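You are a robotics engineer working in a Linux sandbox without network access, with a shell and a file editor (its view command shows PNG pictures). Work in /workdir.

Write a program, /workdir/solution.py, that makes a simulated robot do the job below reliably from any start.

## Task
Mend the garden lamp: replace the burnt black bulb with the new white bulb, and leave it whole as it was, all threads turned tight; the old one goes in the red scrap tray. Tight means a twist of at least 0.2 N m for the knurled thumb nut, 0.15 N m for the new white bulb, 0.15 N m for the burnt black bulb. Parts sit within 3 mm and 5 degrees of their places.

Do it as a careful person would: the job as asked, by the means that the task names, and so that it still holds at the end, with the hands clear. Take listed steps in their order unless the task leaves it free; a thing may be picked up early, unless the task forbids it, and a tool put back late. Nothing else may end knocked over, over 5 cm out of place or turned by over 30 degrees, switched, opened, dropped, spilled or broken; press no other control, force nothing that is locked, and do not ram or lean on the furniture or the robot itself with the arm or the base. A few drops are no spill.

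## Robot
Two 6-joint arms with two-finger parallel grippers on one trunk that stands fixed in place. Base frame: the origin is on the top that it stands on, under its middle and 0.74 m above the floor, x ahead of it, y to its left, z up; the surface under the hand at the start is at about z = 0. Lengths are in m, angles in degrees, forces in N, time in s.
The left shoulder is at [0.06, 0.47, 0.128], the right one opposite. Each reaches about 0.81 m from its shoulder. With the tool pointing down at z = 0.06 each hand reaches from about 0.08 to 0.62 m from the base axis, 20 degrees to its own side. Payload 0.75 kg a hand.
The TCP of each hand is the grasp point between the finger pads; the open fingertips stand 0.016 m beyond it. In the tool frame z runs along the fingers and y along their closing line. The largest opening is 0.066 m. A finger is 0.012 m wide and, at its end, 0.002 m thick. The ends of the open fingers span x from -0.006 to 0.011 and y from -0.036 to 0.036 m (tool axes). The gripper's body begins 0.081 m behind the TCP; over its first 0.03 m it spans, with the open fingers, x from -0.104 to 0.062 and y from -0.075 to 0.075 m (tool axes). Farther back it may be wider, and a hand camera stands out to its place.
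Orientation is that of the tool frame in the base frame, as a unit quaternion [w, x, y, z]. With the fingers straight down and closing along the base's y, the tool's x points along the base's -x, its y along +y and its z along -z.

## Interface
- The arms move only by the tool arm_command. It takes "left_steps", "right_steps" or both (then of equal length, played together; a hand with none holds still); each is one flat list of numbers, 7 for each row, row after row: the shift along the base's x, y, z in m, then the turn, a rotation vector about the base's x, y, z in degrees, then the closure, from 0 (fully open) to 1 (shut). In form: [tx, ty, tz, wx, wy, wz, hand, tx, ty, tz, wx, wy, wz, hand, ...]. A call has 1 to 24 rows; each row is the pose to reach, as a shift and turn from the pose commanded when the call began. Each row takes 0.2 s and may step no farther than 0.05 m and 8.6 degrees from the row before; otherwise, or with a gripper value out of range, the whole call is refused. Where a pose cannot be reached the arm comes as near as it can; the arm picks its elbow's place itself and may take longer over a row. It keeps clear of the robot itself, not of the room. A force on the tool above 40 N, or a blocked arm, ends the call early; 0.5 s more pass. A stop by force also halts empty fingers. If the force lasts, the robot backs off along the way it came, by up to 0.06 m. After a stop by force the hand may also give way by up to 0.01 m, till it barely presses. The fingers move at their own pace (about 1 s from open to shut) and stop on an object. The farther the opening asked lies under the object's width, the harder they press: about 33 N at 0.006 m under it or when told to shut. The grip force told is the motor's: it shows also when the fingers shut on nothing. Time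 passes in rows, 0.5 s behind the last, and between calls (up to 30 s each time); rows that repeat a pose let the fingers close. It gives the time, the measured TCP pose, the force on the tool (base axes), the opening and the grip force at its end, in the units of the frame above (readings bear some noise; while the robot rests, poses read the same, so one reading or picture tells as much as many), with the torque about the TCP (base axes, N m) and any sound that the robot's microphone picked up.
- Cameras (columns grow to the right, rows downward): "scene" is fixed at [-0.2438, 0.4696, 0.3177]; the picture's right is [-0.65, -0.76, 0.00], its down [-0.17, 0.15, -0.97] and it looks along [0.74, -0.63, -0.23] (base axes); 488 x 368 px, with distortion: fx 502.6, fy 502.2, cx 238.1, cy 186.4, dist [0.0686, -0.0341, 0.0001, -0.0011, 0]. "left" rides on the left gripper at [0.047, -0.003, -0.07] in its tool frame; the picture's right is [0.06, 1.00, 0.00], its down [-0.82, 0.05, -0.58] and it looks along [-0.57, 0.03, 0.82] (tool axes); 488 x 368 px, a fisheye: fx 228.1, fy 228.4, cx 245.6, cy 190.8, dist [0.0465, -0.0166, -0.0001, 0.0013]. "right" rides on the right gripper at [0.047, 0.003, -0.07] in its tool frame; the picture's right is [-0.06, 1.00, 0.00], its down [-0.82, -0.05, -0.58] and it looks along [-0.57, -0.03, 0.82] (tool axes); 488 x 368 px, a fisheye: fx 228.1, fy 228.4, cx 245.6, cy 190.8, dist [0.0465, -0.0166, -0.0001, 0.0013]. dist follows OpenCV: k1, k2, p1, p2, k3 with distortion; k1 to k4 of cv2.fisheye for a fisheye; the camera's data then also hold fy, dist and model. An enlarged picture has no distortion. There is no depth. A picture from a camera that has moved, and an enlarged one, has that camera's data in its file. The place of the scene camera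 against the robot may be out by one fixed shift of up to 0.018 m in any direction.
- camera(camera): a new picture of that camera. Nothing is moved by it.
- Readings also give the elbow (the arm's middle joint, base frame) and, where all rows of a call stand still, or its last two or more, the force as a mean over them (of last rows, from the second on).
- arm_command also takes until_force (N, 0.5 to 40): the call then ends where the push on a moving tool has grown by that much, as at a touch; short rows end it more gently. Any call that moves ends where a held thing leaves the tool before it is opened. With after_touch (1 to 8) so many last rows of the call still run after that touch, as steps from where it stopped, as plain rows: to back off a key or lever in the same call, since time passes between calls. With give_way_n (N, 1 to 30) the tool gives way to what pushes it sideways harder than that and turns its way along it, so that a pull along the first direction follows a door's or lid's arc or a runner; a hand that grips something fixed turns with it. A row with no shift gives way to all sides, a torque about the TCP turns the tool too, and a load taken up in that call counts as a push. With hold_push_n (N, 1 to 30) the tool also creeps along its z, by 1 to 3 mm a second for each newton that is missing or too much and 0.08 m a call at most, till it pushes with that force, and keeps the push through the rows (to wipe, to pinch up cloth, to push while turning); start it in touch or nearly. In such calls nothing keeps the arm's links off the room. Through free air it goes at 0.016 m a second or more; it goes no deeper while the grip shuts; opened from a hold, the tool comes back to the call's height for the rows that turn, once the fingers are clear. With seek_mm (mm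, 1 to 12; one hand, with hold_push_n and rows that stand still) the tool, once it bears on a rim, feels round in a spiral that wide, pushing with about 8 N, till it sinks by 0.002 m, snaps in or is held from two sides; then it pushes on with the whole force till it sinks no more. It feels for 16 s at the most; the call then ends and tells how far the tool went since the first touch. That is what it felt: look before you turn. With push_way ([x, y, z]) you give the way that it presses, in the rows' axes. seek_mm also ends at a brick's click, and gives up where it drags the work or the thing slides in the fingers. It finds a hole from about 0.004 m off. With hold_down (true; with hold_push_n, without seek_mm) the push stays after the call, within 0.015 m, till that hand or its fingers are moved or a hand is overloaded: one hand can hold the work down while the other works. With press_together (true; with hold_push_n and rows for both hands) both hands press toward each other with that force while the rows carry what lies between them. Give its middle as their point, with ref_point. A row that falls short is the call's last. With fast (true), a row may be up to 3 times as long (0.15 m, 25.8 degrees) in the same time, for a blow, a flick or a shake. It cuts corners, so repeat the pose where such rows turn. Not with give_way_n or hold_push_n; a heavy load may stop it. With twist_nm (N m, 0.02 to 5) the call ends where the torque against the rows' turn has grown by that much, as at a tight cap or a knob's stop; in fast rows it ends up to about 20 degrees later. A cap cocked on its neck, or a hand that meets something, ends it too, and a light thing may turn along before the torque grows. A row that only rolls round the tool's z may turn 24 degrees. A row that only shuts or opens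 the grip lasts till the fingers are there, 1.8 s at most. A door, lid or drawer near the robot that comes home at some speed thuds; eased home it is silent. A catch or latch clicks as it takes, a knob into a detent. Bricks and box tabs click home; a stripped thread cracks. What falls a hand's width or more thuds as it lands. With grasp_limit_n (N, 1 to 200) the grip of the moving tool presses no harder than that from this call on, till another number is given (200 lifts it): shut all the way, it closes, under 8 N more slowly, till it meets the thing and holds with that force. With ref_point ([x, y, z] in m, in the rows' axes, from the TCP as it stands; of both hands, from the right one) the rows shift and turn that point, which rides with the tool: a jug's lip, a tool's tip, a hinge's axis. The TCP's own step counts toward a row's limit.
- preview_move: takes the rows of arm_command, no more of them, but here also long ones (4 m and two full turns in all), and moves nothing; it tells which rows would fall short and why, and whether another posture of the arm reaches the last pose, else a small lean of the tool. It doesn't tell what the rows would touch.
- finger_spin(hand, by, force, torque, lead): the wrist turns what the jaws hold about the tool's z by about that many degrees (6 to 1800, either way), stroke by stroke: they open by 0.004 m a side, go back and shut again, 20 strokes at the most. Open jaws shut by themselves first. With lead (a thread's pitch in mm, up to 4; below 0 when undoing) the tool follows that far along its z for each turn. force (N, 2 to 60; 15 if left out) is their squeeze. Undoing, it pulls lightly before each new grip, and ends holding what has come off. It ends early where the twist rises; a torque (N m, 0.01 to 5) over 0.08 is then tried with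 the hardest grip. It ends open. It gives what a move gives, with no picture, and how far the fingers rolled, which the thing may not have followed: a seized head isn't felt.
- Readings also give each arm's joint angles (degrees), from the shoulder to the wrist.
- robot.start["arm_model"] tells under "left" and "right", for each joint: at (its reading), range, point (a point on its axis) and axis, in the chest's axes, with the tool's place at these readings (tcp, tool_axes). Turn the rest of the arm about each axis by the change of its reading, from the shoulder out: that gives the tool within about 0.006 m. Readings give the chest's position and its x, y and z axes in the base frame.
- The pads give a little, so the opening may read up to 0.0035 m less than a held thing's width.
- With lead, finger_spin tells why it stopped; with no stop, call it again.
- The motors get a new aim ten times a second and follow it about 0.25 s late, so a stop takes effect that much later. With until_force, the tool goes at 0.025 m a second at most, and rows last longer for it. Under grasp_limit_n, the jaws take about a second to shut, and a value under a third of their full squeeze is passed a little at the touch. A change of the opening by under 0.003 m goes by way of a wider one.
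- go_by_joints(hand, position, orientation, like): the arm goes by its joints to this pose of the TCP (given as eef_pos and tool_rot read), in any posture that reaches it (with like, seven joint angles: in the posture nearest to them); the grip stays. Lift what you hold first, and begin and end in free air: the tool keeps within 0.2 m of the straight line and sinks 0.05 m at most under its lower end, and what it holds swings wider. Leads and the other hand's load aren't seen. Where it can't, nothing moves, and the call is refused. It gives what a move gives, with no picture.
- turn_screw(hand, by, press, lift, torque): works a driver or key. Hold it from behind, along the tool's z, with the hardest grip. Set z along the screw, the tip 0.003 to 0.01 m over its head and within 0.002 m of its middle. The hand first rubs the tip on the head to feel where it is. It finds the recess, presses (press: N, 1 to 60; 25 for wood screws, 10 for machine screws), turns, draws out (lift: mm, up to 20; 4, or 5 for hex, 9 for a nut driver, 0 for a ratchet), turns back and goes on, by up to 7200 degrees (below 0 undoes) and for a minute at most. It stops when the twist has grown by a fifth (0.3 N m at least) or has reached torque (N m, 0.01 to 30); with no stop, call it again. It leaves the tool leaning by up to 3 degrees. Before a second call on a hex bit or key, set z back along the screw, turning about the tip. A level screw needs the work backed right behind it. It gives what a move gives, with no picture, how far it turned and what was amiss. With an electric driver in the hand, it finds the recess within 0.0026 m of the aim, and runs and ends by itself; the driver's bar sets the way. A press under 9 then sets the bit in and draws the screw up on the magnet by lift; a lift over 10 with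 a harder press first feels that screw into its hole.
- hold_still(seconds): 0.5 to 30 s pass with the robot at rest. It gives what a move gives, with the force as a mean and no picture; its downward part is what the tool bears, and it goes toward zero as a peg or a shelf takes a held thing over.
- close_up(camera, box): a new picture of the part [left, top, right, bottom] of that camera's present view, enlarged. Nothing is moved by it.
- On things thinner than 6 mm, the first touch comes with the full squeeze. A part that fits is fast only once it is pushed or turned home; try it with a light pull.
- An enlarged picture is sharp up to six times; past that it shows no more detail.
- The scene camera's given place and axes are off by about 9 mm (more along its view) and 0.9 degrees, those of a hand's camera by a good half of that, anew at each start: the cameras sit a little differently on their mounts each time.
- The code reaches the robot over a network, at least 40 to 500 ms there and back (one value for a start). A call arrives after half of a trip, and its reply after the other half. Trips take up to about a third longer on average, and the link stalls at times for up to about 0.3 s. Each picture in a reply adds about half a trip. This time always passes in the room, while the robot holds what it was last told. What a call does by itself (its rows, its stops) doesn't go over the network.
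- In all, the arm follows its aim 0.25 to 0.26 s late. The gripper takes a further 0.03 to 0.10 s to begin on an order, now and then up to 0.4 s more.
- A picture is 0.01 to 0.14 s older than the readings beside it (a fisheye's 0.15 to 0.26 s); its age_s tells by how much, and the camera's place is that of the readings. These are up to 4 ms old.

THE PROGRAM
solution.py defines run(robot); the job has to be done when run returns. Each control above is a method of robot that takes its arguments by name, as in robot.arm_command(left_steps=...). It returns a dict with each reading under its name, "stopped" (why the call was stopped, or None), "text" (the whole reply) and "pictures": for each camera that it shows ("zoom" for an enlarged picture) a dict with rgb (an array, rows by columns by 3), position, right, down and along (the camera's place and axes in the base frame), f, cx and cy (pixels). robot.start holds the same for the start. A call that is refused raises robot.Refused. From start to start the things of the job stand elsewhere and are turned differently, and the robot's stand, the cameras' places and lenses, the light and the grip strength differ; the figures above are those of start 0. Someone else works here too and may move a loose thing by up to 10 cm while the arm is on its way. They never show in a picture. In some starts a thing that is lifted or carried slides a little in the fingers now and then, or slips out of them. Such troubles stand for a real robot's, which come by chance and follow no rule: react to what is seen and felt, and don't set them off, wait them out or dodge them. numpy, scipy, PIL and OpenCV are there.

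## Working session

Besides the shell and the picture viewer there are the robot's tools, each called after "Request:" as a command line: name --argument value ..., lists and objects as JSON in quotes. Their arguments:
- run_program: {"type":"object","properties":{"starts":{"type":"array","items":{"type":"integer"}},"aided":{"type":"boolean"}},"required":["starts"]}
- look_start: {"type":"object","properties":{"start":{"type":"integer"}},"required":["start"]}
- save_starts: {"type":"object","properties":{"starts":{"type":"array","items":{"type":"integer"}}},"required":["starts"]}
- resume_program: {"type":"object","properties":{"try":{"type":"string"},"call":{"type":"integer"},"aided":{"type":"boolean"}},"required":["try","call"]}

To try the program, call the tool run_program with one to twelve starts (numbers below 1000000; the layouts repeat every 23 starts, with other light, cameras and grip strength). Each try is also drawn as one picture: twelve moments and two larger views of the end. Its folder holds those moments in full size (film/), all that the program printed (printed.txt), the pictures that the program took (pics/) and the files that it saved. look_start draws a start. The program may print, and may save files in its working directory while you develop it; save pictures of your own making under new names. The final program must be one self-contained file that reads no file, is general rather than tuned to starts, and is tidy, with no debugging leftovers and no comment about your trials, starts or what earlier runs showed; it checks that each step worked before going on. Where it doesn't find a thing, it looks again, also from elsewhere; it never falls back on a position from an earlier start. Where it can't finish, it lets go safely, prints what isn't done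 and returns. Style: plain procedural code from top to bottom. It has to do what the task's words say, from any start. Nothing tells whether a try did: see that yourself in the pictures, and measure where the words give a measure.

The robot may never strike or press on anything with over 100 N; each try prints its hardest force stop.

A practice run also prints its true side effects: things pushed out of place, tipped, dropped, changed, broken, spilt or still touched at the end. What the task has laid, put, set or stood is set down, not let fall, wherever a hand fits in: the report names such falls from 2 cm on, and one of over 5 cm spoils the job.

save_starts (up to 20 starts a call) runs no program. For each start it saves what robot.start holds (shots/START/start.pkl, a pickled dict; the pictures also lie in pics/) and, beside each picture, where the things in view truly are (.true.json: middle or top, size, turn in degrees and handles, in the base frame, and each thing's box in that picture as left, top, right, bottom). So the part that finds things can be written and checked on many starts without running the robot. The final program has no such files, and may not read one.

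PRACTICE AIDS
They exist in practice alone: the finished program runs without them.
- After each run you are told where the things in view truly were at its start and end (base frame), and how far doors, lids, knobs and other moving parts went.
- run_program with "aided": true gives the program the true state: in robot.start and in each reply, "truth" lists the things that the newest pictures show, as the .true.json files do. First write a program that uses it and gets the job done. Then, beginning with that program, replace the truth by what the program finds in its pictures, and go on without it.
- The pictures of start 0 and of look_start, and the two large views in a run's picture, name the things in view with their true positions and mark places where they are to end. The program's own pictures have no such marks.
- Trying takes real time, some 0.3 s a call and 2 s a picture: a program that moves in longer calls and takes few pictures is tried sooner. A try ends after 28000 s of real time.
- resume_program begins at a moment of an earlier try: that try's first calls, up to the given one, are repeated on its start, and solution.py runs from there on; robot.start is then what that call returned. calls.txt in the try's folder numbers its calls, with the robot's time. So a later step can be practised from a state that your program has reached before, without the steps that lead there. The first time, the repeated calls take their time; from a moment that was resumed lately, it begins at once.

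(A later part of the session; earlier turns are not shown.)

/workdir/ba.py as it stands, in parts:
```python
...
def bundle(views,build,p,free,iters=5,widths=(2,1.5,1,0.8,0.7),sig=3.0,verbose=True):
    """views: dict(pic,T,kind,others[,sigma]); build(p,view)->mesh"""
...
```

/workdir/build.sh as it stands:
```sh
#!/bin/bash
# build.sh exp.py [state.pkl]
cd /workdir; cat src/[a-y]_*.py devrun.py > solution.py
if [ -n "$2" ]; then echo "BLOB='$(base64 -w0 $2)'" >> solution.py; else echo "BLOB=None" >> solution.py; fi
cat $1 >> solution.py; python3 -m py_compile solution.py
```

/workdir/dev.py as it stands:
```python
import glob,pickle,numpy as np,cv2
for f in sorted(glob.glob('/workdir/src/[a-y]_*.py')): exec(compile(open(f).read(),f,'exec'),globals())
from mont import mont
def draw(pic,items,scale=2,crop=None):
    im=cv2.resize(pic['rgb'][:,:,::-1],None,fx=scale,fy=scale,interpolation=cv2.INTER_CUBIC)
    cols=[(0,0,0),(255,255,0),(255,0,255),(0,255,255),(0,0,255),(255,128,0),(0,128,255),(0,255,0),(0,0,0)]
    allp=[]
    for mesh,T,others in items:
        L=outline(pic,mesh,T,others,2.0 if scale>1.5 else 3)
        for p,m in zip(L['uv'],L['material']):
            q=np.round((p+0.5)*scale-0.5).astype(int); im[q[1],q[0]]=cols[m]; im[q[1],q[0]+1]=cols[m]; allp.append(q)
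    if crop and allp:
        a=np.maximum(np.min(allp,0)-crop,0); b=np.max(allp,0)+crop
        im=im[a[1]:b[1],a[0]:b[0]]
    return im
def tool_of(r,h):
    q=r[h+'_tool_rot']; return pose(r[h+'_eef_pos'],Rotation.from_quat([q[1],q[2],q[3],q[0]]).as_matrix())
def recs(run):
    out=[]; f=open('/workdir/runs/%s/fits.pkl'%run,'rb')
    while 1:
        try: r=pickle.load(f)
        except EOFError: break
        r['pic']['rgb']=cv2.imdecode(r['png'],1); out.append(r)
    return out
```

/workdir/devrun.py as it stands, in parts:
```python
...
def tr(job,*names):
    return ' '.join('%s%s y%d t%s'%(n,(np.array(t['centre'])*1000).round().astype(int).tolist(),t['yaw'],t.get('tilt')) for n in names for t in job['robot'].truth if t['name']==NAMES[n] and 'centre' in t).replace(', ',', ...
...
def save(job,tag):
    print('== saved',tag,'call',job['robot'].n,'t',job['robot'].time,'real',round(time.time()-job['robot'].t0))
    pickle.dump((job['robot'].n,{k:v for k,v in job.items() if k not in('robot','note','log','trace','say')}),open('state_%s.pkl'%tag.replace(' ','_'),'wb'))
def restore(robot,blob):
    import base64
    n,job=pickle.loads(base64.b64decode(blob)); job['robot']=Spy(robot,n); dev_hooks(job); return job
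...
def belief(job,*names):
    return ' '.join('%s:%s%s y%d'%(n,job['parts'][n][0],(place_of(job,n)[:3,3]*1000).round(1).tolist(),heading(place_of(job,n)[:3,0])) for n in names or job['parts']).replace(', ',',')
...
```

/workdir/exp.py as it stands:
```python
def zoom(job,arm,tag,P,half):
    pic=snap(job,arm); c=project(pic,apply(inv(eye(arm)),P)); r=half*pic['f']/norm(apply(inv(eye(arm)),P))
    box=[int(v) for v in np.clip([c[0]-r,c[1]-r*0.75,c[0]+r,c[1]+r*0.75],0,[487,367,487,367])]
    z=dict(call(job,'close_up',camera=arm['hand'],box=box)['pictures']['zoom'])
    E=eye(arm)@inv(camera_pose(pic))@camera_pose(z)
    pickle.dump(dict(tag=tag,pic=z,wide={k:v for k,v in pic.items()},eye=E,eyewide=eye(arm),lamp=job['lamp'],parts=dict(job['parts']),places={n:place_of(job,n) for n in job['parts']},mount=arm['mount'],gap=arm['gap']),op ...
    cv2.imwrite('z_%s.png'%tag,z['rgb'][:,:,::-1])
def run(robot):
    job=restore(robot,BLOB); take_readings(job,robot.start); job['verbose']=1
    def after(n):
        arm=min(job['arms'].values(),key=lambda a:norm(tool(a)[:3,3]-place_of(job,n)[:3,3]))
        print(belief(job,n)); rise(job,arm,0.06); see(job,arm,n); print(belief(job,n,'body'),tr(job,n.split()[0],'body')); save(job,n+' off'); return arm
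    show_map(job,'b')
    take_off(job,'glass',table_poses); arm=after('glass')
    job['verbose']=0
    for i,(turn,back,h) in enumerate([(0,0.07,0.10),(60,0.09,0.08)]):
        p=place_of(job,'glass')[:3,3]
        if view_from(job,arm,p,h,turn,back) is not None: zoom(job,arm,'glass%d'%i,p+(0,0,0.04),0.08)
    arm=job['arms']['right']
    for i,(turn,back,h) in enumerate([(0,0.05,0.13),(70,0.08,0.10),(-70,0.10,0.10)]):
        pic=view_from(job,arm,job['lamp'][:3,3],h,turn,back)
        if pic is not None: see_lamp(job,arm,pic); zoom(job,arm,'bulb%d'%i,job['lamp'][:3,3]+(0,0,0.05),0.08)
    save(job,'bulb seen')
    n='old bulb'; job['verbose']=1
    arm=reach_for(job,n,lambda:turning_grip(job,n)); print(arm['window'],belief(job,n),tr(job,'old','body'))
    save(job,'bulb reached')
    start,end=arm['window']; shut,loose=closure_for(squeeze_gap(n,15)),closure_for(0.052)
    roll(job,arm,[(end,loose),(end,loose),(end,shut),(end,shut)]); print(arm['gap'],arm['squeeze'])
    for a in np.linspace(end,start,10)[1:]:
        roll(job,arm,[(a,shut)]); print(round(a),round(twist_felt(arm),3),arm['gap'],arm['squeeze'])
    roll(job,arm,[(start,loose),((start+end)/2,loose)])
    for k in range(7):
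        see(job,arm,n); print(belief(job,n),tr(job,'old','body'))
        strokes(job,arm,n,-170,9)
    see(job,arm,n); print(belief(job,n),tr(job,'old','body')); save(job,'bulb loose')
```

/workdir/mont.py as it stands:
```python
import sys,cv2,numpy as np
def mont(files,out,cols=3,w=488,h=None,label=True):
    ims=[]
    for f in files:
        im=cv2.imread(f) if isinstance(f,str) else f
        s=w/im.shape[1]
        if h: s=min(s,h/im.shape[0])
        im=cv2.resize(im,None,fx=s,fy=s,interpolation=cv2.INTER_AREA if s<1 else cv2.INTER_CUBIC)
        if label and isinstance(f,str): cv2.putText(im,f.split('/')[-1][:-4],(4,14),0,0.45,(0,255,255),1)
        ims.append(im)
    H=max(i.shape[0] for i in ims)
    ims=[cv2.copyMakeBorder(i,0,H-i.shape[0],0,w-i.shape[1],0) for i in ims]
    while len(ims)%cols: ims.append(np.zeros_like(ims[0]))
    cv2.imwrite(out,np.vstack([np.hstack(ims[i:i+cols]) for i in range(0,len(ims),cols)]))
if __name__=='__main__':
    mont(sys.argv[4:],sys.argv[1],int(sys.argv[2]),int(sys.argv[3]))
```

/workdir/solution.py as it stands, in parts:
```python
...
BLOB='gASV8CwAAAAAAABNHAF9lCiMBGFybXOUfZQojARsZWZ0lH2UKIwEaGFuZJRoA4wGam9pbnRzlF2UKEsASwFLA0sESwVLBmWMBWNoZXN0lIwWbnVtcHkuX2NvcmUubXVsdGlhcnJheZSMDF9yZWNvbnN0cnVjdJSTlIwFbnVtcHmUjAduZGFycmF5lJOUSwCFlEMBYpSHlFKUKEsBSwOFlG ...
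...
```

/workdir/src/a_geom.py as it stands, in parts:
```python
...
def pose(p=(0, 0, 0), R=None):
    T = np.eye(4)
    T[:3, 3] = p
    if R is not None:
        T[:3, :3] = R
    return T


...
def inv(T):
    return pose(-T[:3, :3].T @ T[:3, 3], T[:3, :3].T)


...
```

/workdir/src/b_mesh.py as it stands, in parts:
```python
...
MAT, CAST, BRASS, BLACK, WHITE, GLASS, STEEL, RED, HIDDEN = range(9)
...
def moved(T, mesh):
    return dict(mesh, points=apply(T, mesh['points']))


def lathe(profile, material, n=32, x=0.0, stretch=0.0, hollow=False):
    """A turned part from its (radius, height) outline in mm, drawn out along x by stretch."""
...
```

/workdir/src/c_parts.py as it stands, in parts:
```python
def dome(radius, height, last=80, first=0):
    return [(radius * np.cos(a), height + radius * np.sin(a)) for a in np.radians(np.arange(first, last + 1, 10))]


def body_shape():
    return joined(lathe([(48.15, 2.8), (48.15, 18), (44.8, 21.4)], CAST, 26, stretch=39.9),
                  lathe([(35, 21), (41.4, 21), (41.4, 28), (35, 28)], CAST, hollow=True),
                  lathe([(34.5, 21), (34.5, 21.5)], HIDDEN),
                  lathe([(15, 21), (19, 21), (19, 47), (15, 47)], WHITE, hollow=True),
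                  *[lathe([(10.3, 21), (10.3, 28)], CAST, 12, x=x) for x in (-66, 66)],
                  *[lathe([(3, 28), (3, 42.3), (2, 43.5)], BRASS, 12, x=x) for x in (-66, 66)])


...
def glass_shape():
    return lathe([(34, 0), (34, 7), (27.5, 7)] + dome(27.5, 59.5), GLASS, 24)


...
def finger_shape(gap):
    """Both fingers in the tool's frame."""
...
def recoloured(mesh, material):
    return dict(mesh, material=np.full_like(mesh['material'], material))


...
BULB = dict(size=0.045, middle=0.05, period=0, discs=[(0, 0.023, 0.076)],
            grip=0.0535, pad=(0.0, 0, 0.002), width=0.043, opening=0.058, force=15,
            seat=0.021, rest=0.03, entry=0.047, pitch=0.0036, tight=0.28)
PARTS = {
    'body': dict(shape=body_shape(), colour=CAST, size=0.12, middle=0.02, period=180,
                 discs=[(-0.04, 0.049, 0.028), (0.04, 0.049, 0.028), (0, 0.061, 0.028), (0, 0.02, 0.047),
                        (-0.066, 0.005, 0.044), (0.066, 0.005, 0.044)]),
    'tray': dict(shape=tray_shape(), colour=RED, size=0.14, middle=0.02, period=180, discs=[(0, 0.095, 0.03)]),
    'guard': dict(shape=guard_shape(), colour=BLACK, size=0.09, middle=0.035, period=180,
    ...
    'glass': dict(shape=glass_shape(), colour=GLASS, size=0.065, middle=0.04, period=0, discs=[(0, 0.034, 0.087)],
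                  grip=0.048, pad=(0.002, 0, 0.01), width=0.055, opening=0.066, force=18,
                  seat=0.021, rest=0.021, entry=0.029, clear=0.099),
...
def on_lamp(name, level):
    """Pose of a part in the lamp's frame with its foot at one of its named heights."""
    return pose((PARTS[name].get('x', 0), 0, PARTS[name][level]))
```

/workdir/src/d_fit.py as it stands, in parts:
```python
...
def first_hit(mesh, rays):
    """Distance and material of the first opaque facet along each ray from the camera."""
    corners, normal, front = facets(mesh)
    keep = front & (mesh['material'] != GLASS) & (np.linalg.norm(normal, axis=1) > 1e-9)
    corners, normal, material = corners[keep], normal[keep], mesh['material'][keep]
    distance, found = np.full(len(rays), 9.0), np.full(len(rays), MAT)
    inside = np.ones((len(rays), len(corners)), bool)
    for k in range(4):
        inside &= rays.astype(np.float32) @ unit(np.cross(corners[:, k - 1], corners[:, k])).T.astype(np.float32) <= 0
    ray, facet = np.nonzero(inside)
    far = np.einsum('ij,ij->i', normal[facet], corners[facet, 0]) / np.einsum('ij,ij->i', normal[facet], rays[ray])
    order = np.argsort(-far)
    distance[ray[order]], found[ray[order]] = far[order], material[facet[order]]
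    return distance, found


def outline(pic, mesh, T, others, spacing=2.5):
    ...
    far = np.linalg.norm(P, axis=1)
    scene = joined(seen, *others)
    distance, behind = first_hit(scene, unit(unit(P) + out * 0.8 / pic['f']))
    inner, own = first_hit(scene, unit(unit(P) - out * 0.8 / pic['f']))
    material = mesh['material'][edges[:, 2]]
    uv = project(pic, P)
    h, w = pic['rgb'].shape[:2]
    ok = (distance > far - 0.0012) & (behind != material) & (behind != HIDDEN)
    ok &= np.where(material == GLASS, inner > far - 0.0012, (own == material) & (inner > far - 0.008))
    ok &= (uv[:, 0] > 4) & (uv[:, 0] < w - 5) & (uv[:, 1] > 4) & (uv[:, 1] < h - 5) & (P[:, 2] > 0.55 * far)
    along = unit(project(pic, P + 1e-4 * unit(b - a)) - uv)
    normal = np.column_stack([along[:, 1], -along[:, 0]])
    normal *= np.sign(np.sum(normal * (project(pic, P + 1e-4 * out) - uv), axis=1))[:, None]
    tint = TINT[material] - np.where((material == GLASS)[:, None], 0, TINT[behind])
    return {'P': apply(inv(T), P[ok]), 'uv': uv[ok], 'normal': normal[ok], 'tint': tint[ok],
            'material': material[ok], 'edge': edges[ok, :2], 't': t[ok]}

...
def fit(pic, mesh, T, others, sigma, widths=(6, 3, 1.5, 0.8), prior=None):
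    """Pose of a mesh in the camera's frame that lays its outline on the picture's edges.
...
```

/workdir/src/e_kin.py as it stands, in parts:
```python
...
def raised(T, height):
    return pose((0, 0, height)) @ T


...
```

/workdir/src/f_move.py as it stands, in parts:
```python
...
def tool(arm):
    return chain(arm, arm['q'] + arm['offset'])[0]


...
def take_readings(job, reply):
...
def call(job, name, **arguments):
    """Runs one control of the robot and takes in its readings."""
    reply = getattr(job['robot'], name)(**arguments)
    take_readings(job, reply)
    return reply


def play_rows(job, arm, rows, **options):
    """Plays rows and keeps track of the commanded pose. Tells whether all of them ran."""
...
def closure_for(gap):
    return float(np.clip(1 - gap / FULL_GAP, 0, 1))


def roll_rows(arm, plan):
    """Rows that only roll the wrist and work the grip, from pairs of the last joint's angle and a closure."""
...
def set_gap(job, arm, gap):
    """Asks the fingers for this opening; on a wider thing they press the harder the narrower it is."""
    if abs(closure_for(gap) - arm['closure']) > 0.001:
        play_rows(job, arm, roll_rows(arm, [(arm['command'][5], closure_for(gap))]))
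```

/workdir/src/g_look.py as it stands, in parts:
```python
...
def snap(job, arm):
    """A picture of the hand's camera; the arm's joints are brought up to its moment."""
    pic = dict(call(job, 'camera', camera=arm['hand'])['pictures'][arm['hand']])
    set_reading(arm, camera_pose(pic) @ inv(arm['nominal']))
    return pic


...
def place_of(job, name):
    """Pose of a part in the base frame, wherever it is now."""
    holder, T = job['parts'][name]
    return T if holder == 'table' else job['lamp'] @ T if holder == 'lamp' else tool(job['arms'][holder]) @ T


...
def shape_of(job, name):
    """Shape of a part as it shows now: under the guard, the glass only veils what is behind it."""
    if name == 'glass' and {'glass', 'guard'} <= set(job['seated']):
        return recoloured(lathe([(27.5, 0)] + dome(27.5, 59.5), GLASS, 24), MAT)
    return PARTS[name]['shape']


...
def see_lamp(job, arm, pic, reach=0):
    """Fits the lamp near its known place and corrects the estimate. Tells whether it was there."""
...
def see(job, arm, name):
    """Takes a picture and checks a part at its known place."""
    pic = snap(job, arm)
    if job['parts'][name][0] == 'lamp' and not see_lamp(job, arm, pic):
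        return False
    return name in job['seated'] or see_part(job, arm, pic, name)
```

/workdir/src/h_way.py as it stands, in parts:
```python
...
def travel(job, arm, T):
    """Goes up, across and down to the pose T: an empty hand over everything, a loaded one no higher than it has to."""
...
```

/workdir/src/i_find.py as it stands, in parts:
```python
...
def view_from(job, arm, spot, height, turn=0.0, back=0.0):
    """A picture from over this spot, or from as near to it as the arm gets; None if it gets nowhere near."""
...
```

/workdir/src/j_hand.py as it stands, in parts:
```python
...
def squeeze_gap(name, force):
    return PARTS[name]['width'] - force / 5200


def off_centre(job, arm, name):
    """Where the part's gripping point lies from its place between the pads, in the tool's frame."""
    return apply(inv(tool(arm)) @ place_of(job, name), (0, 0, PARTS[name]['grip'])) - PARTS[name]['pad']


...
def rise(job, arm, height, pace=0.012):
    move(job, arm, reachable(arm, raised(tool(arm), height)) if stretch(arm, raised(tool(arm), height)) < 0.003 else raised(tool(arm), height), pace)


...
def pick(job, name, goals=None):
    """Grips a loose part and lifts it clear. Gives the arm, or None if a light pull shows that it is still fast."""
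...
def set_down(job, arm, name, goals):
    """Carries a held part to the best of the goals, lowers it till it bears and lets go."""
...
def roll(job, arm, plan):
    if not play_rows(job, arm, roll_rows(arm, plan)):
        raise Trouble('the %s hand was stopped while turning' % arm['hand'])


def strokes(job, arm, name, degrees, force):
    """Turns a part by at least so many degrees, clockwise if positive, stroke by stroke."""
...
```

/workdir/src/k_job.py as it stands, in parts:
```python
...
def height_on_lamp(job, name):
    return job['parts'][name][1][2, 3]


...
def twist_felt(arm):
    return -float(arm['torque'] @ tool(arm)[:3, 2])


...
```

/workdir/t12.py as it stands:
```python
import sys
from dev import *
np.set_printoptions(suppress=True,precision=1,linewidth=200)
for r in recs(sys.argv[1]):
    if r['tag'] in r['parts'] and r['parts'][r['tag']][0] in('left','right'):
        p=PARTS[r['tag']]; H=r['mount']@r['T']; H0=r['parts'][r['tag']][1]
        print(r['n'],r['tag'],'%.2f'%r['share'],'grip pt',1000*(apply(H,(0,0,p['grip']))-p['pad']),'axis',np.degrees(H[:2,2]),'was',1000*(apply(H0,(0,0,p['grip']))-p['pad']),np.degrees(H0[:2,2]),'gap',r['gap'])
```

View /workdir/v/m.png

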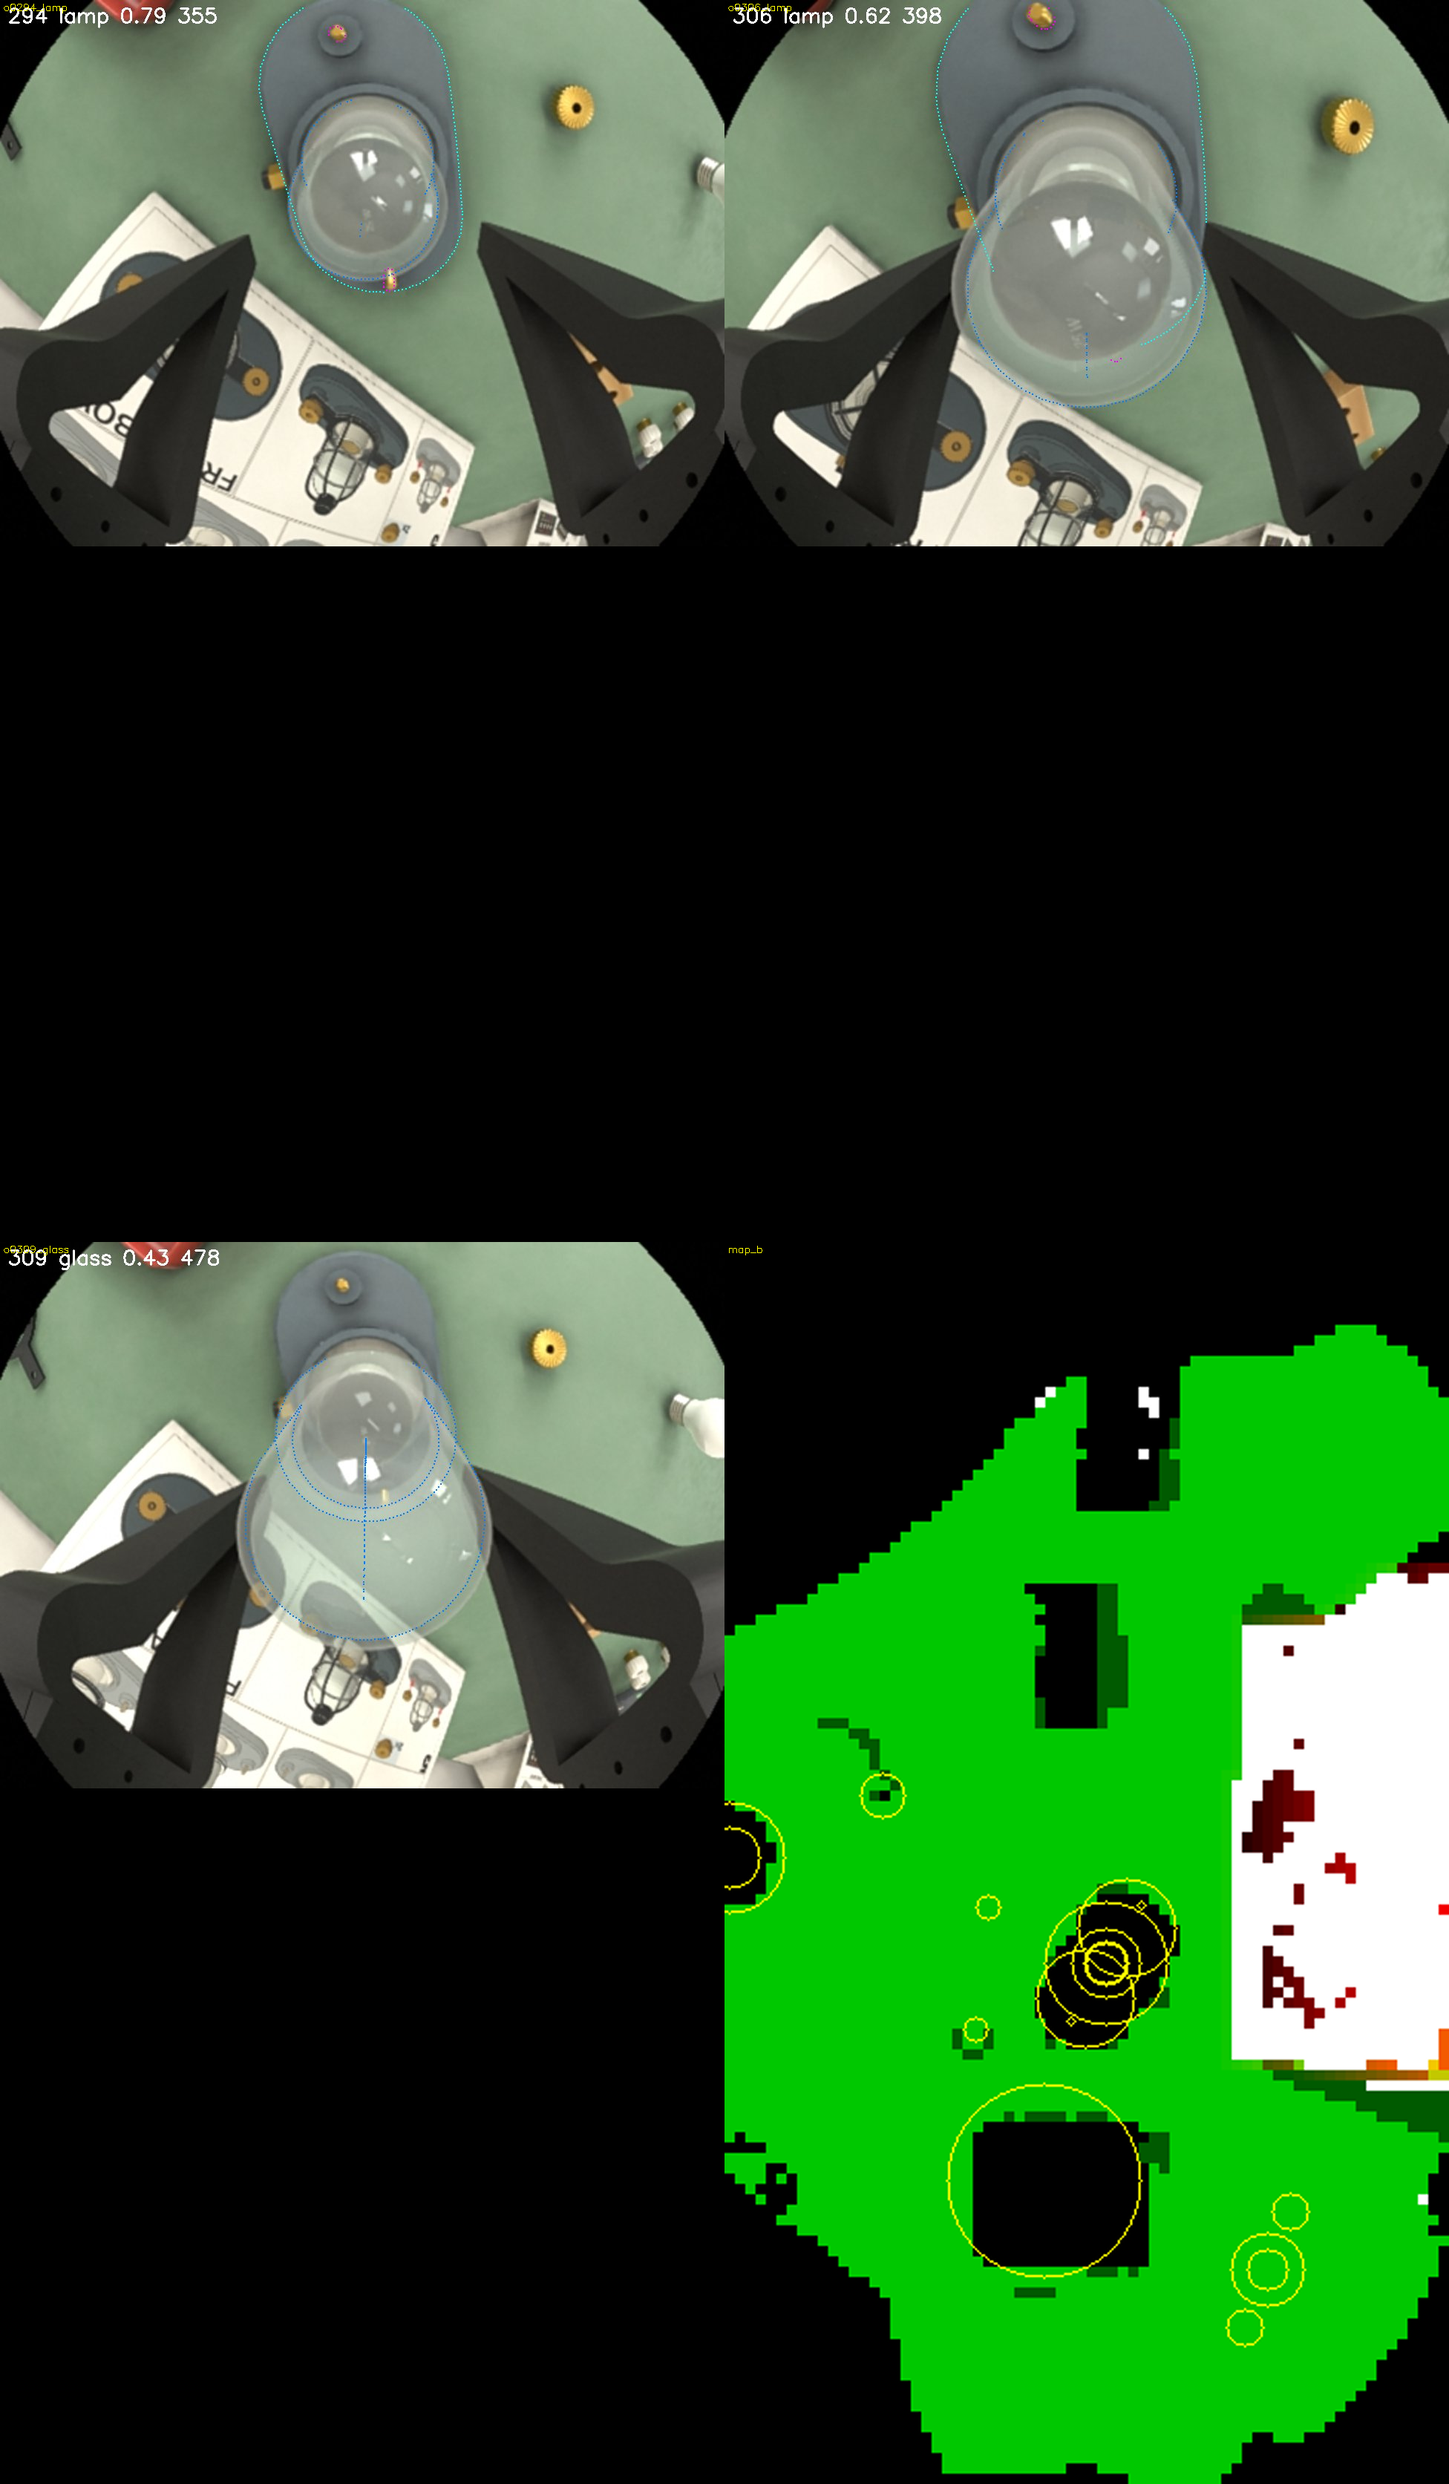

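```bash
cd /workdir && python3 - <<'E'
p='/workdir/src/d_fit.py'; s=open(p).read()
s=s.replace("keep = front & (mesh['material'] != GLASS) & (np.linalg.norm","keep = front & (np.linalg.norm")
s=s.replace("of the first opaque facet","of the first facet")
s=s.replace("ok &= np.where(material == GLASS, inner > far - 0.0012, (own == material) & (inner > far - 0.008))","ok &= (own == material) & (inner > far - 0.008)")
open(p,'w').write(s)
E
cat > t13.py <<'E'
from ba import *
rs=[r for r in recs('020_start0') if r['n']>=275]+recs('021_start0')
def glass(p,v=None):
    a=np.radians(np.arange(0,86,7.0))
    return lathe([(p['fr'],0),(p['fr'],p['fh']),(p['r0'],p['fh'])]+[(p['r1']*np.cos(t)**p['n'],p['z1']+(p['top']-p['z1'])*np.sin(t)**p['n']) for t in a],GLASS,32)
views=[]
for r in rs:
    fing=moved(inv(r['mount']),finger_shape(r['gap']))
    if r['tag']=='lamp':
        f=fit(r['pic'],body_shape(),r['T'],[fing,moved(r['T']@on_lamp('glass','seat'),lathe([(35,0),(35,10),(31,10),(31,88)],HIDDEN))],[1,1,3,3,3,3],(2,1,0.8))
        T=f['T']@on_lamp('glass','seat'); others=[fing,moved(f['T'],body_shape())]; print(r['n'],f['share'],f['count'])
        views.append(dict(pic=r['pic'],T=T,prior=T,kind=0,others=others,sigma=[0.3,0.3,0.01,1,1,0.5]))
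    else:
        T=inv(r['mount'])@r['parts']['glass'][1]
        views.append(dict(pic=r['pic'],T=T,prior=T,kind=0,others=[fing],sigma=[0.5,0.5,0.01,1.5,1.5,1.5]))
p=dict(fr=34,fh=5,r0=27.5,r1=27.5,z1=66,top=87,n=0.9)
p=bundle(views,glass,p,['r0','r1','z1','top','fr','fh'],iters=7,widths=(5,4,3,2,1.5,1,0.8))
p=bundle(views,glass,p,['r0','r1','z1','top','fr','fh','n'],iters=3,widths=(1.5,1,0.8),sig=1)
ims=[]
for i,v in enumerate(views):
    print(v['share'],v['count']); cv2.imwrite('v/g%d.png'%i,draw(v['pic'],[(glass(p),v['T'],v['others'])],3,40))
E
python3 t13.py; python3 mont.py v/m.png 4 450 v/g1.png v/g3.png v/g7.png v/g8.png
```

```text
275 1.0 86
278 1.0 115
281 1.0 88
284 0.9912280701754386 114
289 0.9854014598540146 137
294 1.0 118
301 1.0 123
306 1.0 129
0 rms 1.231 share 0.74 step 1.47
1 rms 1.003 share 0.785 step 0.1
2 rms 0.794 share 0.838 step 0.26
3 rms 0.616 share 0.889 step 0.33
4 rms 0.437 share 0.918 step 0.3
5 rms 0.287 share 0.917 step 0.37
6 rms 0.236 share 0.912 step 0.12
r0=28.45(0.76) r1=28.51(0.17) z1=63.91(0.64) top=85.94(0.41) fr=34.86(0.26) fh=4.42(1.26)
0 rms 0.413 share 0.915 step 0.13
1 rms 0.281 share 0.912 step 0.12
2 rms 0.234 share 0.913 step 0.16
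r0=28.44(0.63) r1=28.55(0.15) z1=64.06(0.74) top=85.96(0.50) fr=34.91(0.21) fh=4.20(0.81) n=0.93(0.05)
1.0 66
1.0 32
0.9736842105263158 38
0.7611940298507462 67
1.0 76
0.9791666666666666 96
0.8563218390804598 174
0.7784090909090909 176
0.8651162790697674 215
```

View /workdir/v/m.png

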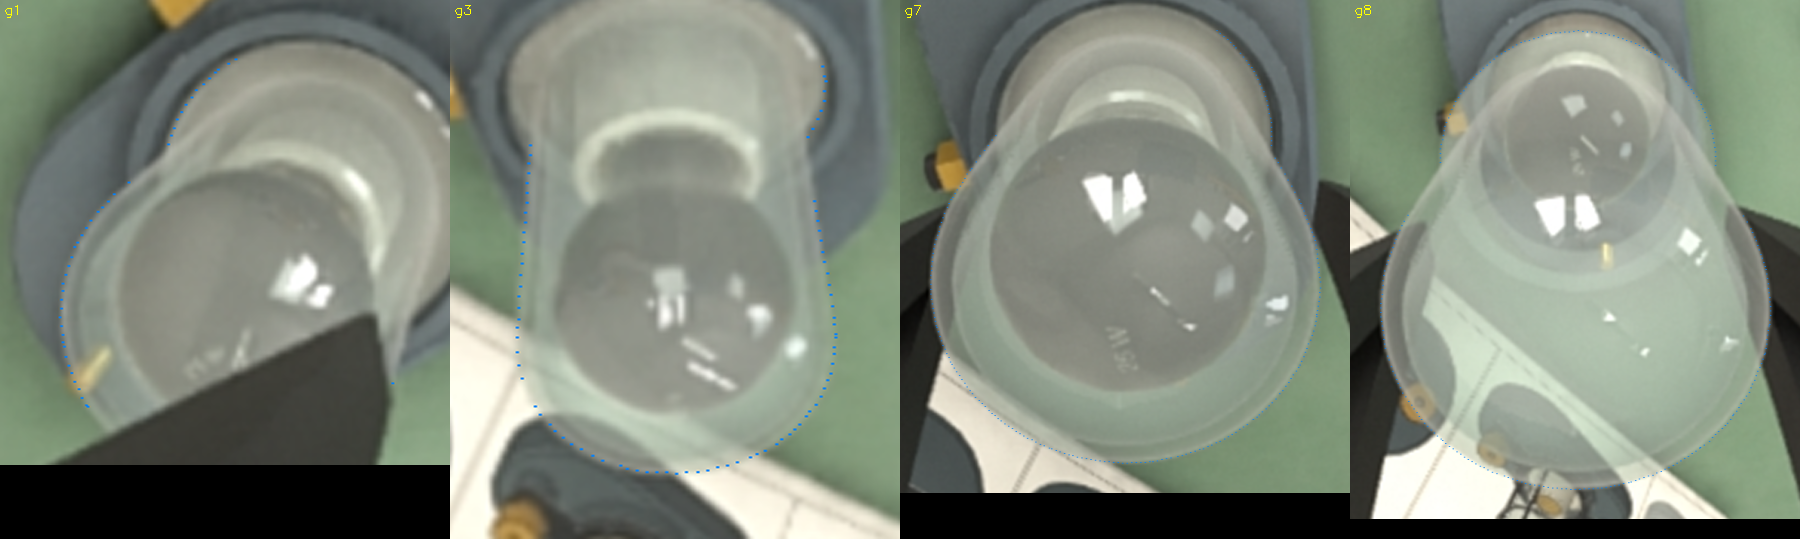

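```bash
cd /workdir && python3 - <<'E'
from dev import *
print(recs('021_start0')[-1]['gap'])
p='/workdir/src/c_parts.py'; s=open(p).read()
s=s.replace("""    return lathe([(34, 0), (34, 7), (27.5, 7)] + dome(27.5, 59.5), GLASS, 24)""",
"""    top = [(28.5 * np.cos(a)**0.93, 64 + 22 * np.sin(a)**0.93) for a in np.radians(np.arange(0, 86, 10))]
    return lathe([(34.8, 0), (34.8, 4.2), (28.5, 4.2)] + top, GLASS)""")
s=s.replace("lathe([(35, 21), (41.4, 21), (41.4, 28), (35, 28)], CAST, hollow=True),\n                  lathe([(34.5, 21), (34.5, 21.5)], HIDDEN),","lathe([(36.5, 21), (41.4, 21), (41.4, 28), (36.5, 28)], CAST, hollow=True),\n                  lathe([(36, 21), (36, 21.5)], HIDDEN),")
open(p,'w').write(s)
p='/workdir/src/g_look.py'; s=open(p).read()
s=s.replace("""    if name == 'glass' and {'glass', 'guard'} <= set(job['seated']):
        return recoloured(lathe([(27.5, 0)] + dome(27.5, 59.5), GLASS, 24), MAT)""","""    if name == 'glass' and {'glass', 'guard'} <= set(job['seated']):
        return recoloured(PARTS[name]['shape'], MAT)""")
open(p,'w').write(s)
E
./build.sh exp.py runs/020_start0/state_looked.pkl
```

```text
0.0559
```

Request:
resume_program --try "020_start0" --call 284 --aided true

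```text
start 0: the program crashed; ended at 628 s after 82 calls; force stops 0; side effects: gl burnt is still touched; picture: runs/022_start0/film.png
truly, at the start (base frame, m): cast lamp body middle [0.371, -0.11, 0.024], turned -123.0 degrees; lamp glass middle [0.365, -0.108, 0.064], turned -123.0 degrees; wire lamp guard middle [0.365, -0.108, 0.078], turned -123.0 degrees; new white bulb middle [0.157, 0.06, 0.038], turned -25.0 degrees; knurled thumb nut middle [0.401, -0.052, 0.04], turned -123.0 degrees; knurled thumb nut middle [0.329, -0.163, 0.04], turned -123.0 degrees; burnt black bulb middle [0.365, -0.108, 0.059], turned -123.0 degrees; red scrap tray top [0.32, -0.32, 0.004], turned -90.0 degrees; bulb block middle [0.33, 0.195, 0.014], turned -90.0 degrees; leaflet middle [0.583, 0.012, 0.133], turned -92.0 degrees; red scrap tray middle [0.32, -0.32, 0.015], turned -90.0 degrees; blue cartridge fuse middle [0.38, 0.372, 0.03], turned -90.0 degrees
truly, at the end (base frame, m): cast lamp body middle [0.37, -0.11, 0.024], turned -122.0 degrees; lamp glass middle [0.148, -0.108, 0.043], turned -125.0 degrees; wire lamp guard middle [0.521, -0.401, 0.049], turned -112.0 degrees; new white bulb middle [0.157, 0.06, 0.038], turned -25.0 degrees; knurled thumb nut middle [0.251, -0.055, 0.008], turned 83.0 degrees; knurled thumb nut middle [0.237, -0.174, 0.008], turned 122.0 degrees; burnt black bulb middle [0.364, -0.107, 0.059], turned -112.0 degrees; porcelain screw cap middle [0.293, 0.443, 0.019], turned -90.0 degrees; porcelain screw cap middle [0.225, 0.477, 0.019], turned -90.0 degrees; porcelain screw cap middle [0.293, 0.511, 0.019], turned -90.0 degrees; grey cartridge fuse middle [0.38, 0.454, 0.03], turned -90.0 degrees; green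 cartridge fuse middle [0.38, 0.413, 0.03], turned -90.0 degrees; yellow cartridge fuse middle [0.38, 0.495, 0.03], turned -90.0 degrees; porcelain screw cap middle [0.225, 0.545, 0.019], turned -90.0 degrees; blue cartridge fuse middle [0.38, 0.372, 0.03], turned -90.0 degrees; red scrap tray middle [0.32, -0.32, 0.015], turned -90.0 degrees
 -18.6, 0.8, -0.2, -0.1]
      lower [-0.0, 0.8, -12.0, 0.7, -0.2, -0.1]
      lower [-0.9, -0.1, -6.6, 0.4, 0.0, -0.2]
      lower [-0.0, 1.2, -2.0, 0.4, 0.0, -0.0]
      lower [-0.0, 0.5, 1.9, 0.3, 0.1, -0.1]
    fit #300 lamp 0.87 280
    fit #303 glass 0.84 190
    fit #306 glass 0.98 217
      lower [1.3, 0.4, -24.2, 0.1, -0.1, -0.0]
      lower [0.6, 0.4, -21.0, -0.0, 0.0, -0.1]
      lower [0.7, 0.4, -17.1, 0.0, -0.0, -0.2]
      lower [0.6, 1.6, -13.9, 0.2, -0.1, -0.1]
      lower [1.3, 4.1, -9.7, 1.0, -0.4, -0.2]
      lower [0.9, 2.9, -8.0, 0.9, -0.3, -0.2]
glass:table[150.0,-100.5,1.9] y54
    fit #316 glass 1.00 136
glass:table[150.4,-100.6,1.4] y54 body:lamp[365.4,-102.7,0.2] y58 glass[148,-108,43] y-125 t0 body[370,-110,24] y-122 t0
== saved glass off call 316 t 572.3 real 55
== saved bulb seen call 347 t 603.8 real 100
    fit #351 lamp 1.00 214
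    fit #351 old bulb 1.00 53
      lower [1.1, -0.1, -10.9, 0.1, 0.3, -0.3]
      lower [0.4, -0.9, -4.7, 0.4, -0.0, -0.2]
      lower [0.5, -0.8, -0.8, 0.2, 0.2, -0.2]
      lower [1.1, 0.1, 1.8, 0.4, 0.0, -0.2]
    fit #356 lamp 1.00 227
    fit #356 old bulb 1.00 82
      lower [0.8, 0.2, -41.4, 0.3, 0.0, -0.1]
      lower [-0.8, 0.5, -26.2, 0.6, -0.2, -0.0]
      lower [-0.9, 1.0, -15.9, 0.4, 0.0, 0.0]
      lower [-0.4, -0.1, -11.3, 0.2, 0.1, -0.1]
      lower [-0.6, -0.1, -5.6, 0.3, 0.0, -0.3]
      lower [0.6, 0.4, -0.6, 0.3, 0.1, -0.3]
    fit #362 lamp 0.95 183
    fit #362 old bulb 0.88 127
(np.float64(-41.78970548332421), np.float64(52.21029451667579)) old bulb:lamp[365.3,-102.5,21.4] y58 old[364,-107,59] y-122 t0 body[370,-110,24] y-122 t0
== saved bulb reached call 362 t 621.9 real 120
0.0414 5.2
42 -0.18 0.0411 7.3
31 -0.261 0.0406 6.2
   #366 arm_command: stopped in row 1 (right hand): the held thing left the tool; the commanded pose is now the measured one STOP stopped in row 1 (right hand): the held 
Traceback (most recent call last):
  File "solution.py", line 1541, in run
    roll(job,arm,[(a,shut)]); print(round(a),round(twist_felt(arm),3),arm['gap'],arm['squeeze'])
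    ~~~~^^^^^^^^^^^^^^^^^^^^
  File "solution.py", line 1309, in roll
    raise Trouble('the %s hand was stopped while turning' % arm['hand'])
<run_path>.Trouble: the right hand was stopped while turning
```

```bash
cd /workdir && R=runs/022_start0; python3 mont.py v/m.png 4 488 $R/z_glass0.png $R/z_glass1.png $R/z_bulb0.png $R/z_bulb1.png $R/z_bulb2.png $R/o0356_oldbulb.jpg $R/o0362_oldbulb.jpg $R/o0362_lamp.jpg; python3 t12.py 022_start0
```

```text
303 glass 0.84 grip pt [-0.7  0.  -2.6] axis [ 0.5 -0.4] was [-0.8  0.4 -2.9] [ 0.2 -0.4] gap 0.0559
306 glass 0.98 grip pt [-0.8  0.  -2.5] axis [ 0.9 -0.3] was [-0.7  0.  -2.6] [ 0.5 -0.4] gap 0.0559
```

View /workdir/v/m.png

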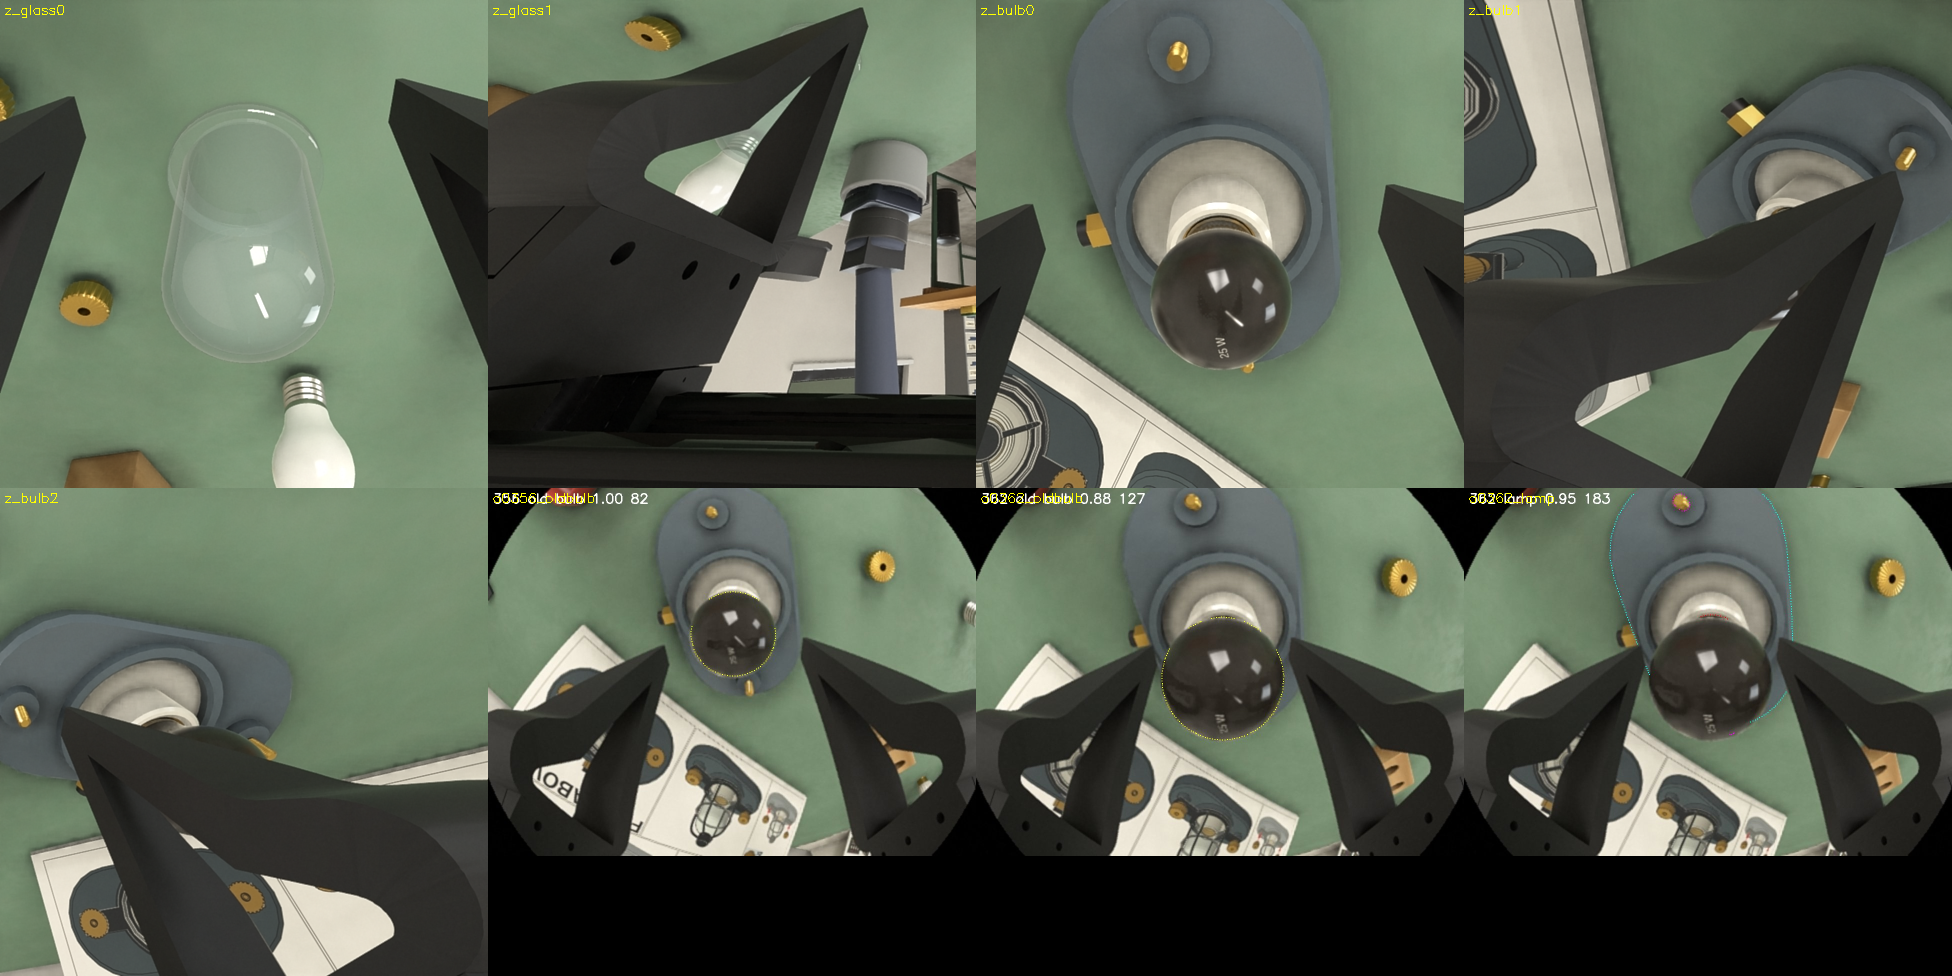

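```bash
cd /workdir
sed -i 's/grip=0.048, pad=(0.002, 0, 0.01), width=0.055,/grip=0.048, pad=(0.002, 0, 0.01), width=0.0565,/; s/pad=(0.0, 0, 0.002), width=0.043,/pad=(0.0, 0, 0.002), width=0.0415,/' src/c_parts.py
python3 - <<'E'
s=open('/workdir/exp.py').read()
s=s[:s.index('def run(')]+'''def run(robot):
    job=restore(robot,BLOB); take_readings(job,robot.start); arm=job['arms']['right']; n='old bulb'
    start,end=arm['window']; shut,loose=closure_for(squeeze_gap(n,15)),closure_for(0.050)
    roll(job,arm,[(end,loose),(end,loose),(end,shut),(end,shut)]); print(arm['gap'],arm['squeeze'])
    for a in np.linspace(end,start,8)[1:]:
        play_rows(job,arm,roll_rows(arm,[(a,shut)])); print(round(a),round(twist_felt(arm),3),arm['gap'],arm['squeeze'])
    roll(job,arm,[(start,loose),((start+end)/2,loose)])
    for k in range(7):
        see(job,arm,n); print(belief(job,n),tr(job,'old','body'),1000*off_centre(job,arm,n))
        try: strokes(job,arm,n,-170,9)
        except Trouble as e: print(e); set_gap(job,arm,0.05)
    see(job,arm,n); print(belief(job,n),tr(job,'old','body')); save(job,'bulb loose')
    PARTS[n]['rest']=height_on_lamp(job,n)
    job['verbose']=1
    arm=pick(job,n,tray_poses); print(belief(job,n),tr(job,'old','body'))
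    if arm is None: return
    job['verbose']=0
    save(job,'bulb up')
    travel(job,arm,raised(pose((0,-0.07,0))@tool(arm),0.01))
    z=call(job,'close_up',camera='scene',box=[230,130,400,300])['pictures']['zoom']; cv2.imwrite('z_scene.png',z['rgb'][:,:,::-1])
    job['verbose']=1
    set_down(job,arm,n,tray_poses); print(belief(job,n),tr(job,'old','tray')); rise(job,arm,0.06); snap(job,arm); print(tr(job,'old','tray'))
    del job['parts'][n]
    save(job,'bulb scrapped'); job['verbose']=0
    for i,(turn,back,h) in enumerate([(0,0.0,0.09),(60,0.02,0.08),(0,0.06,0.08)]):
        pic=view_from(job,arm,job['lamp'][:3,3],h,turn,back)
        if pic is not None: see_lamp(job,arm,pic); zoom(job,arm,'socket%d'%i,job['lamp'][:3,3]+(0,0,0.035),0.06)
    p=place_of(job,'new bulb')[:3,3]; arm=job['arms']['left']
    for i,(turn,back,h) in enumerate([(0,0.08,0.10),(0,0.12,0.07)]):
        if view_from(job,arm,p,h,turn,back) is not None: zoom(job,arm,'new%d'%i,p+(0,0,0.04),0.06)
    save(job,'socket seen')
'''
open('/workdir/exp.py','w').write(s)
E
./build.sh exp.py runs/022_start0/state_bulb_reached.pkl
```

```text
(no output)
```

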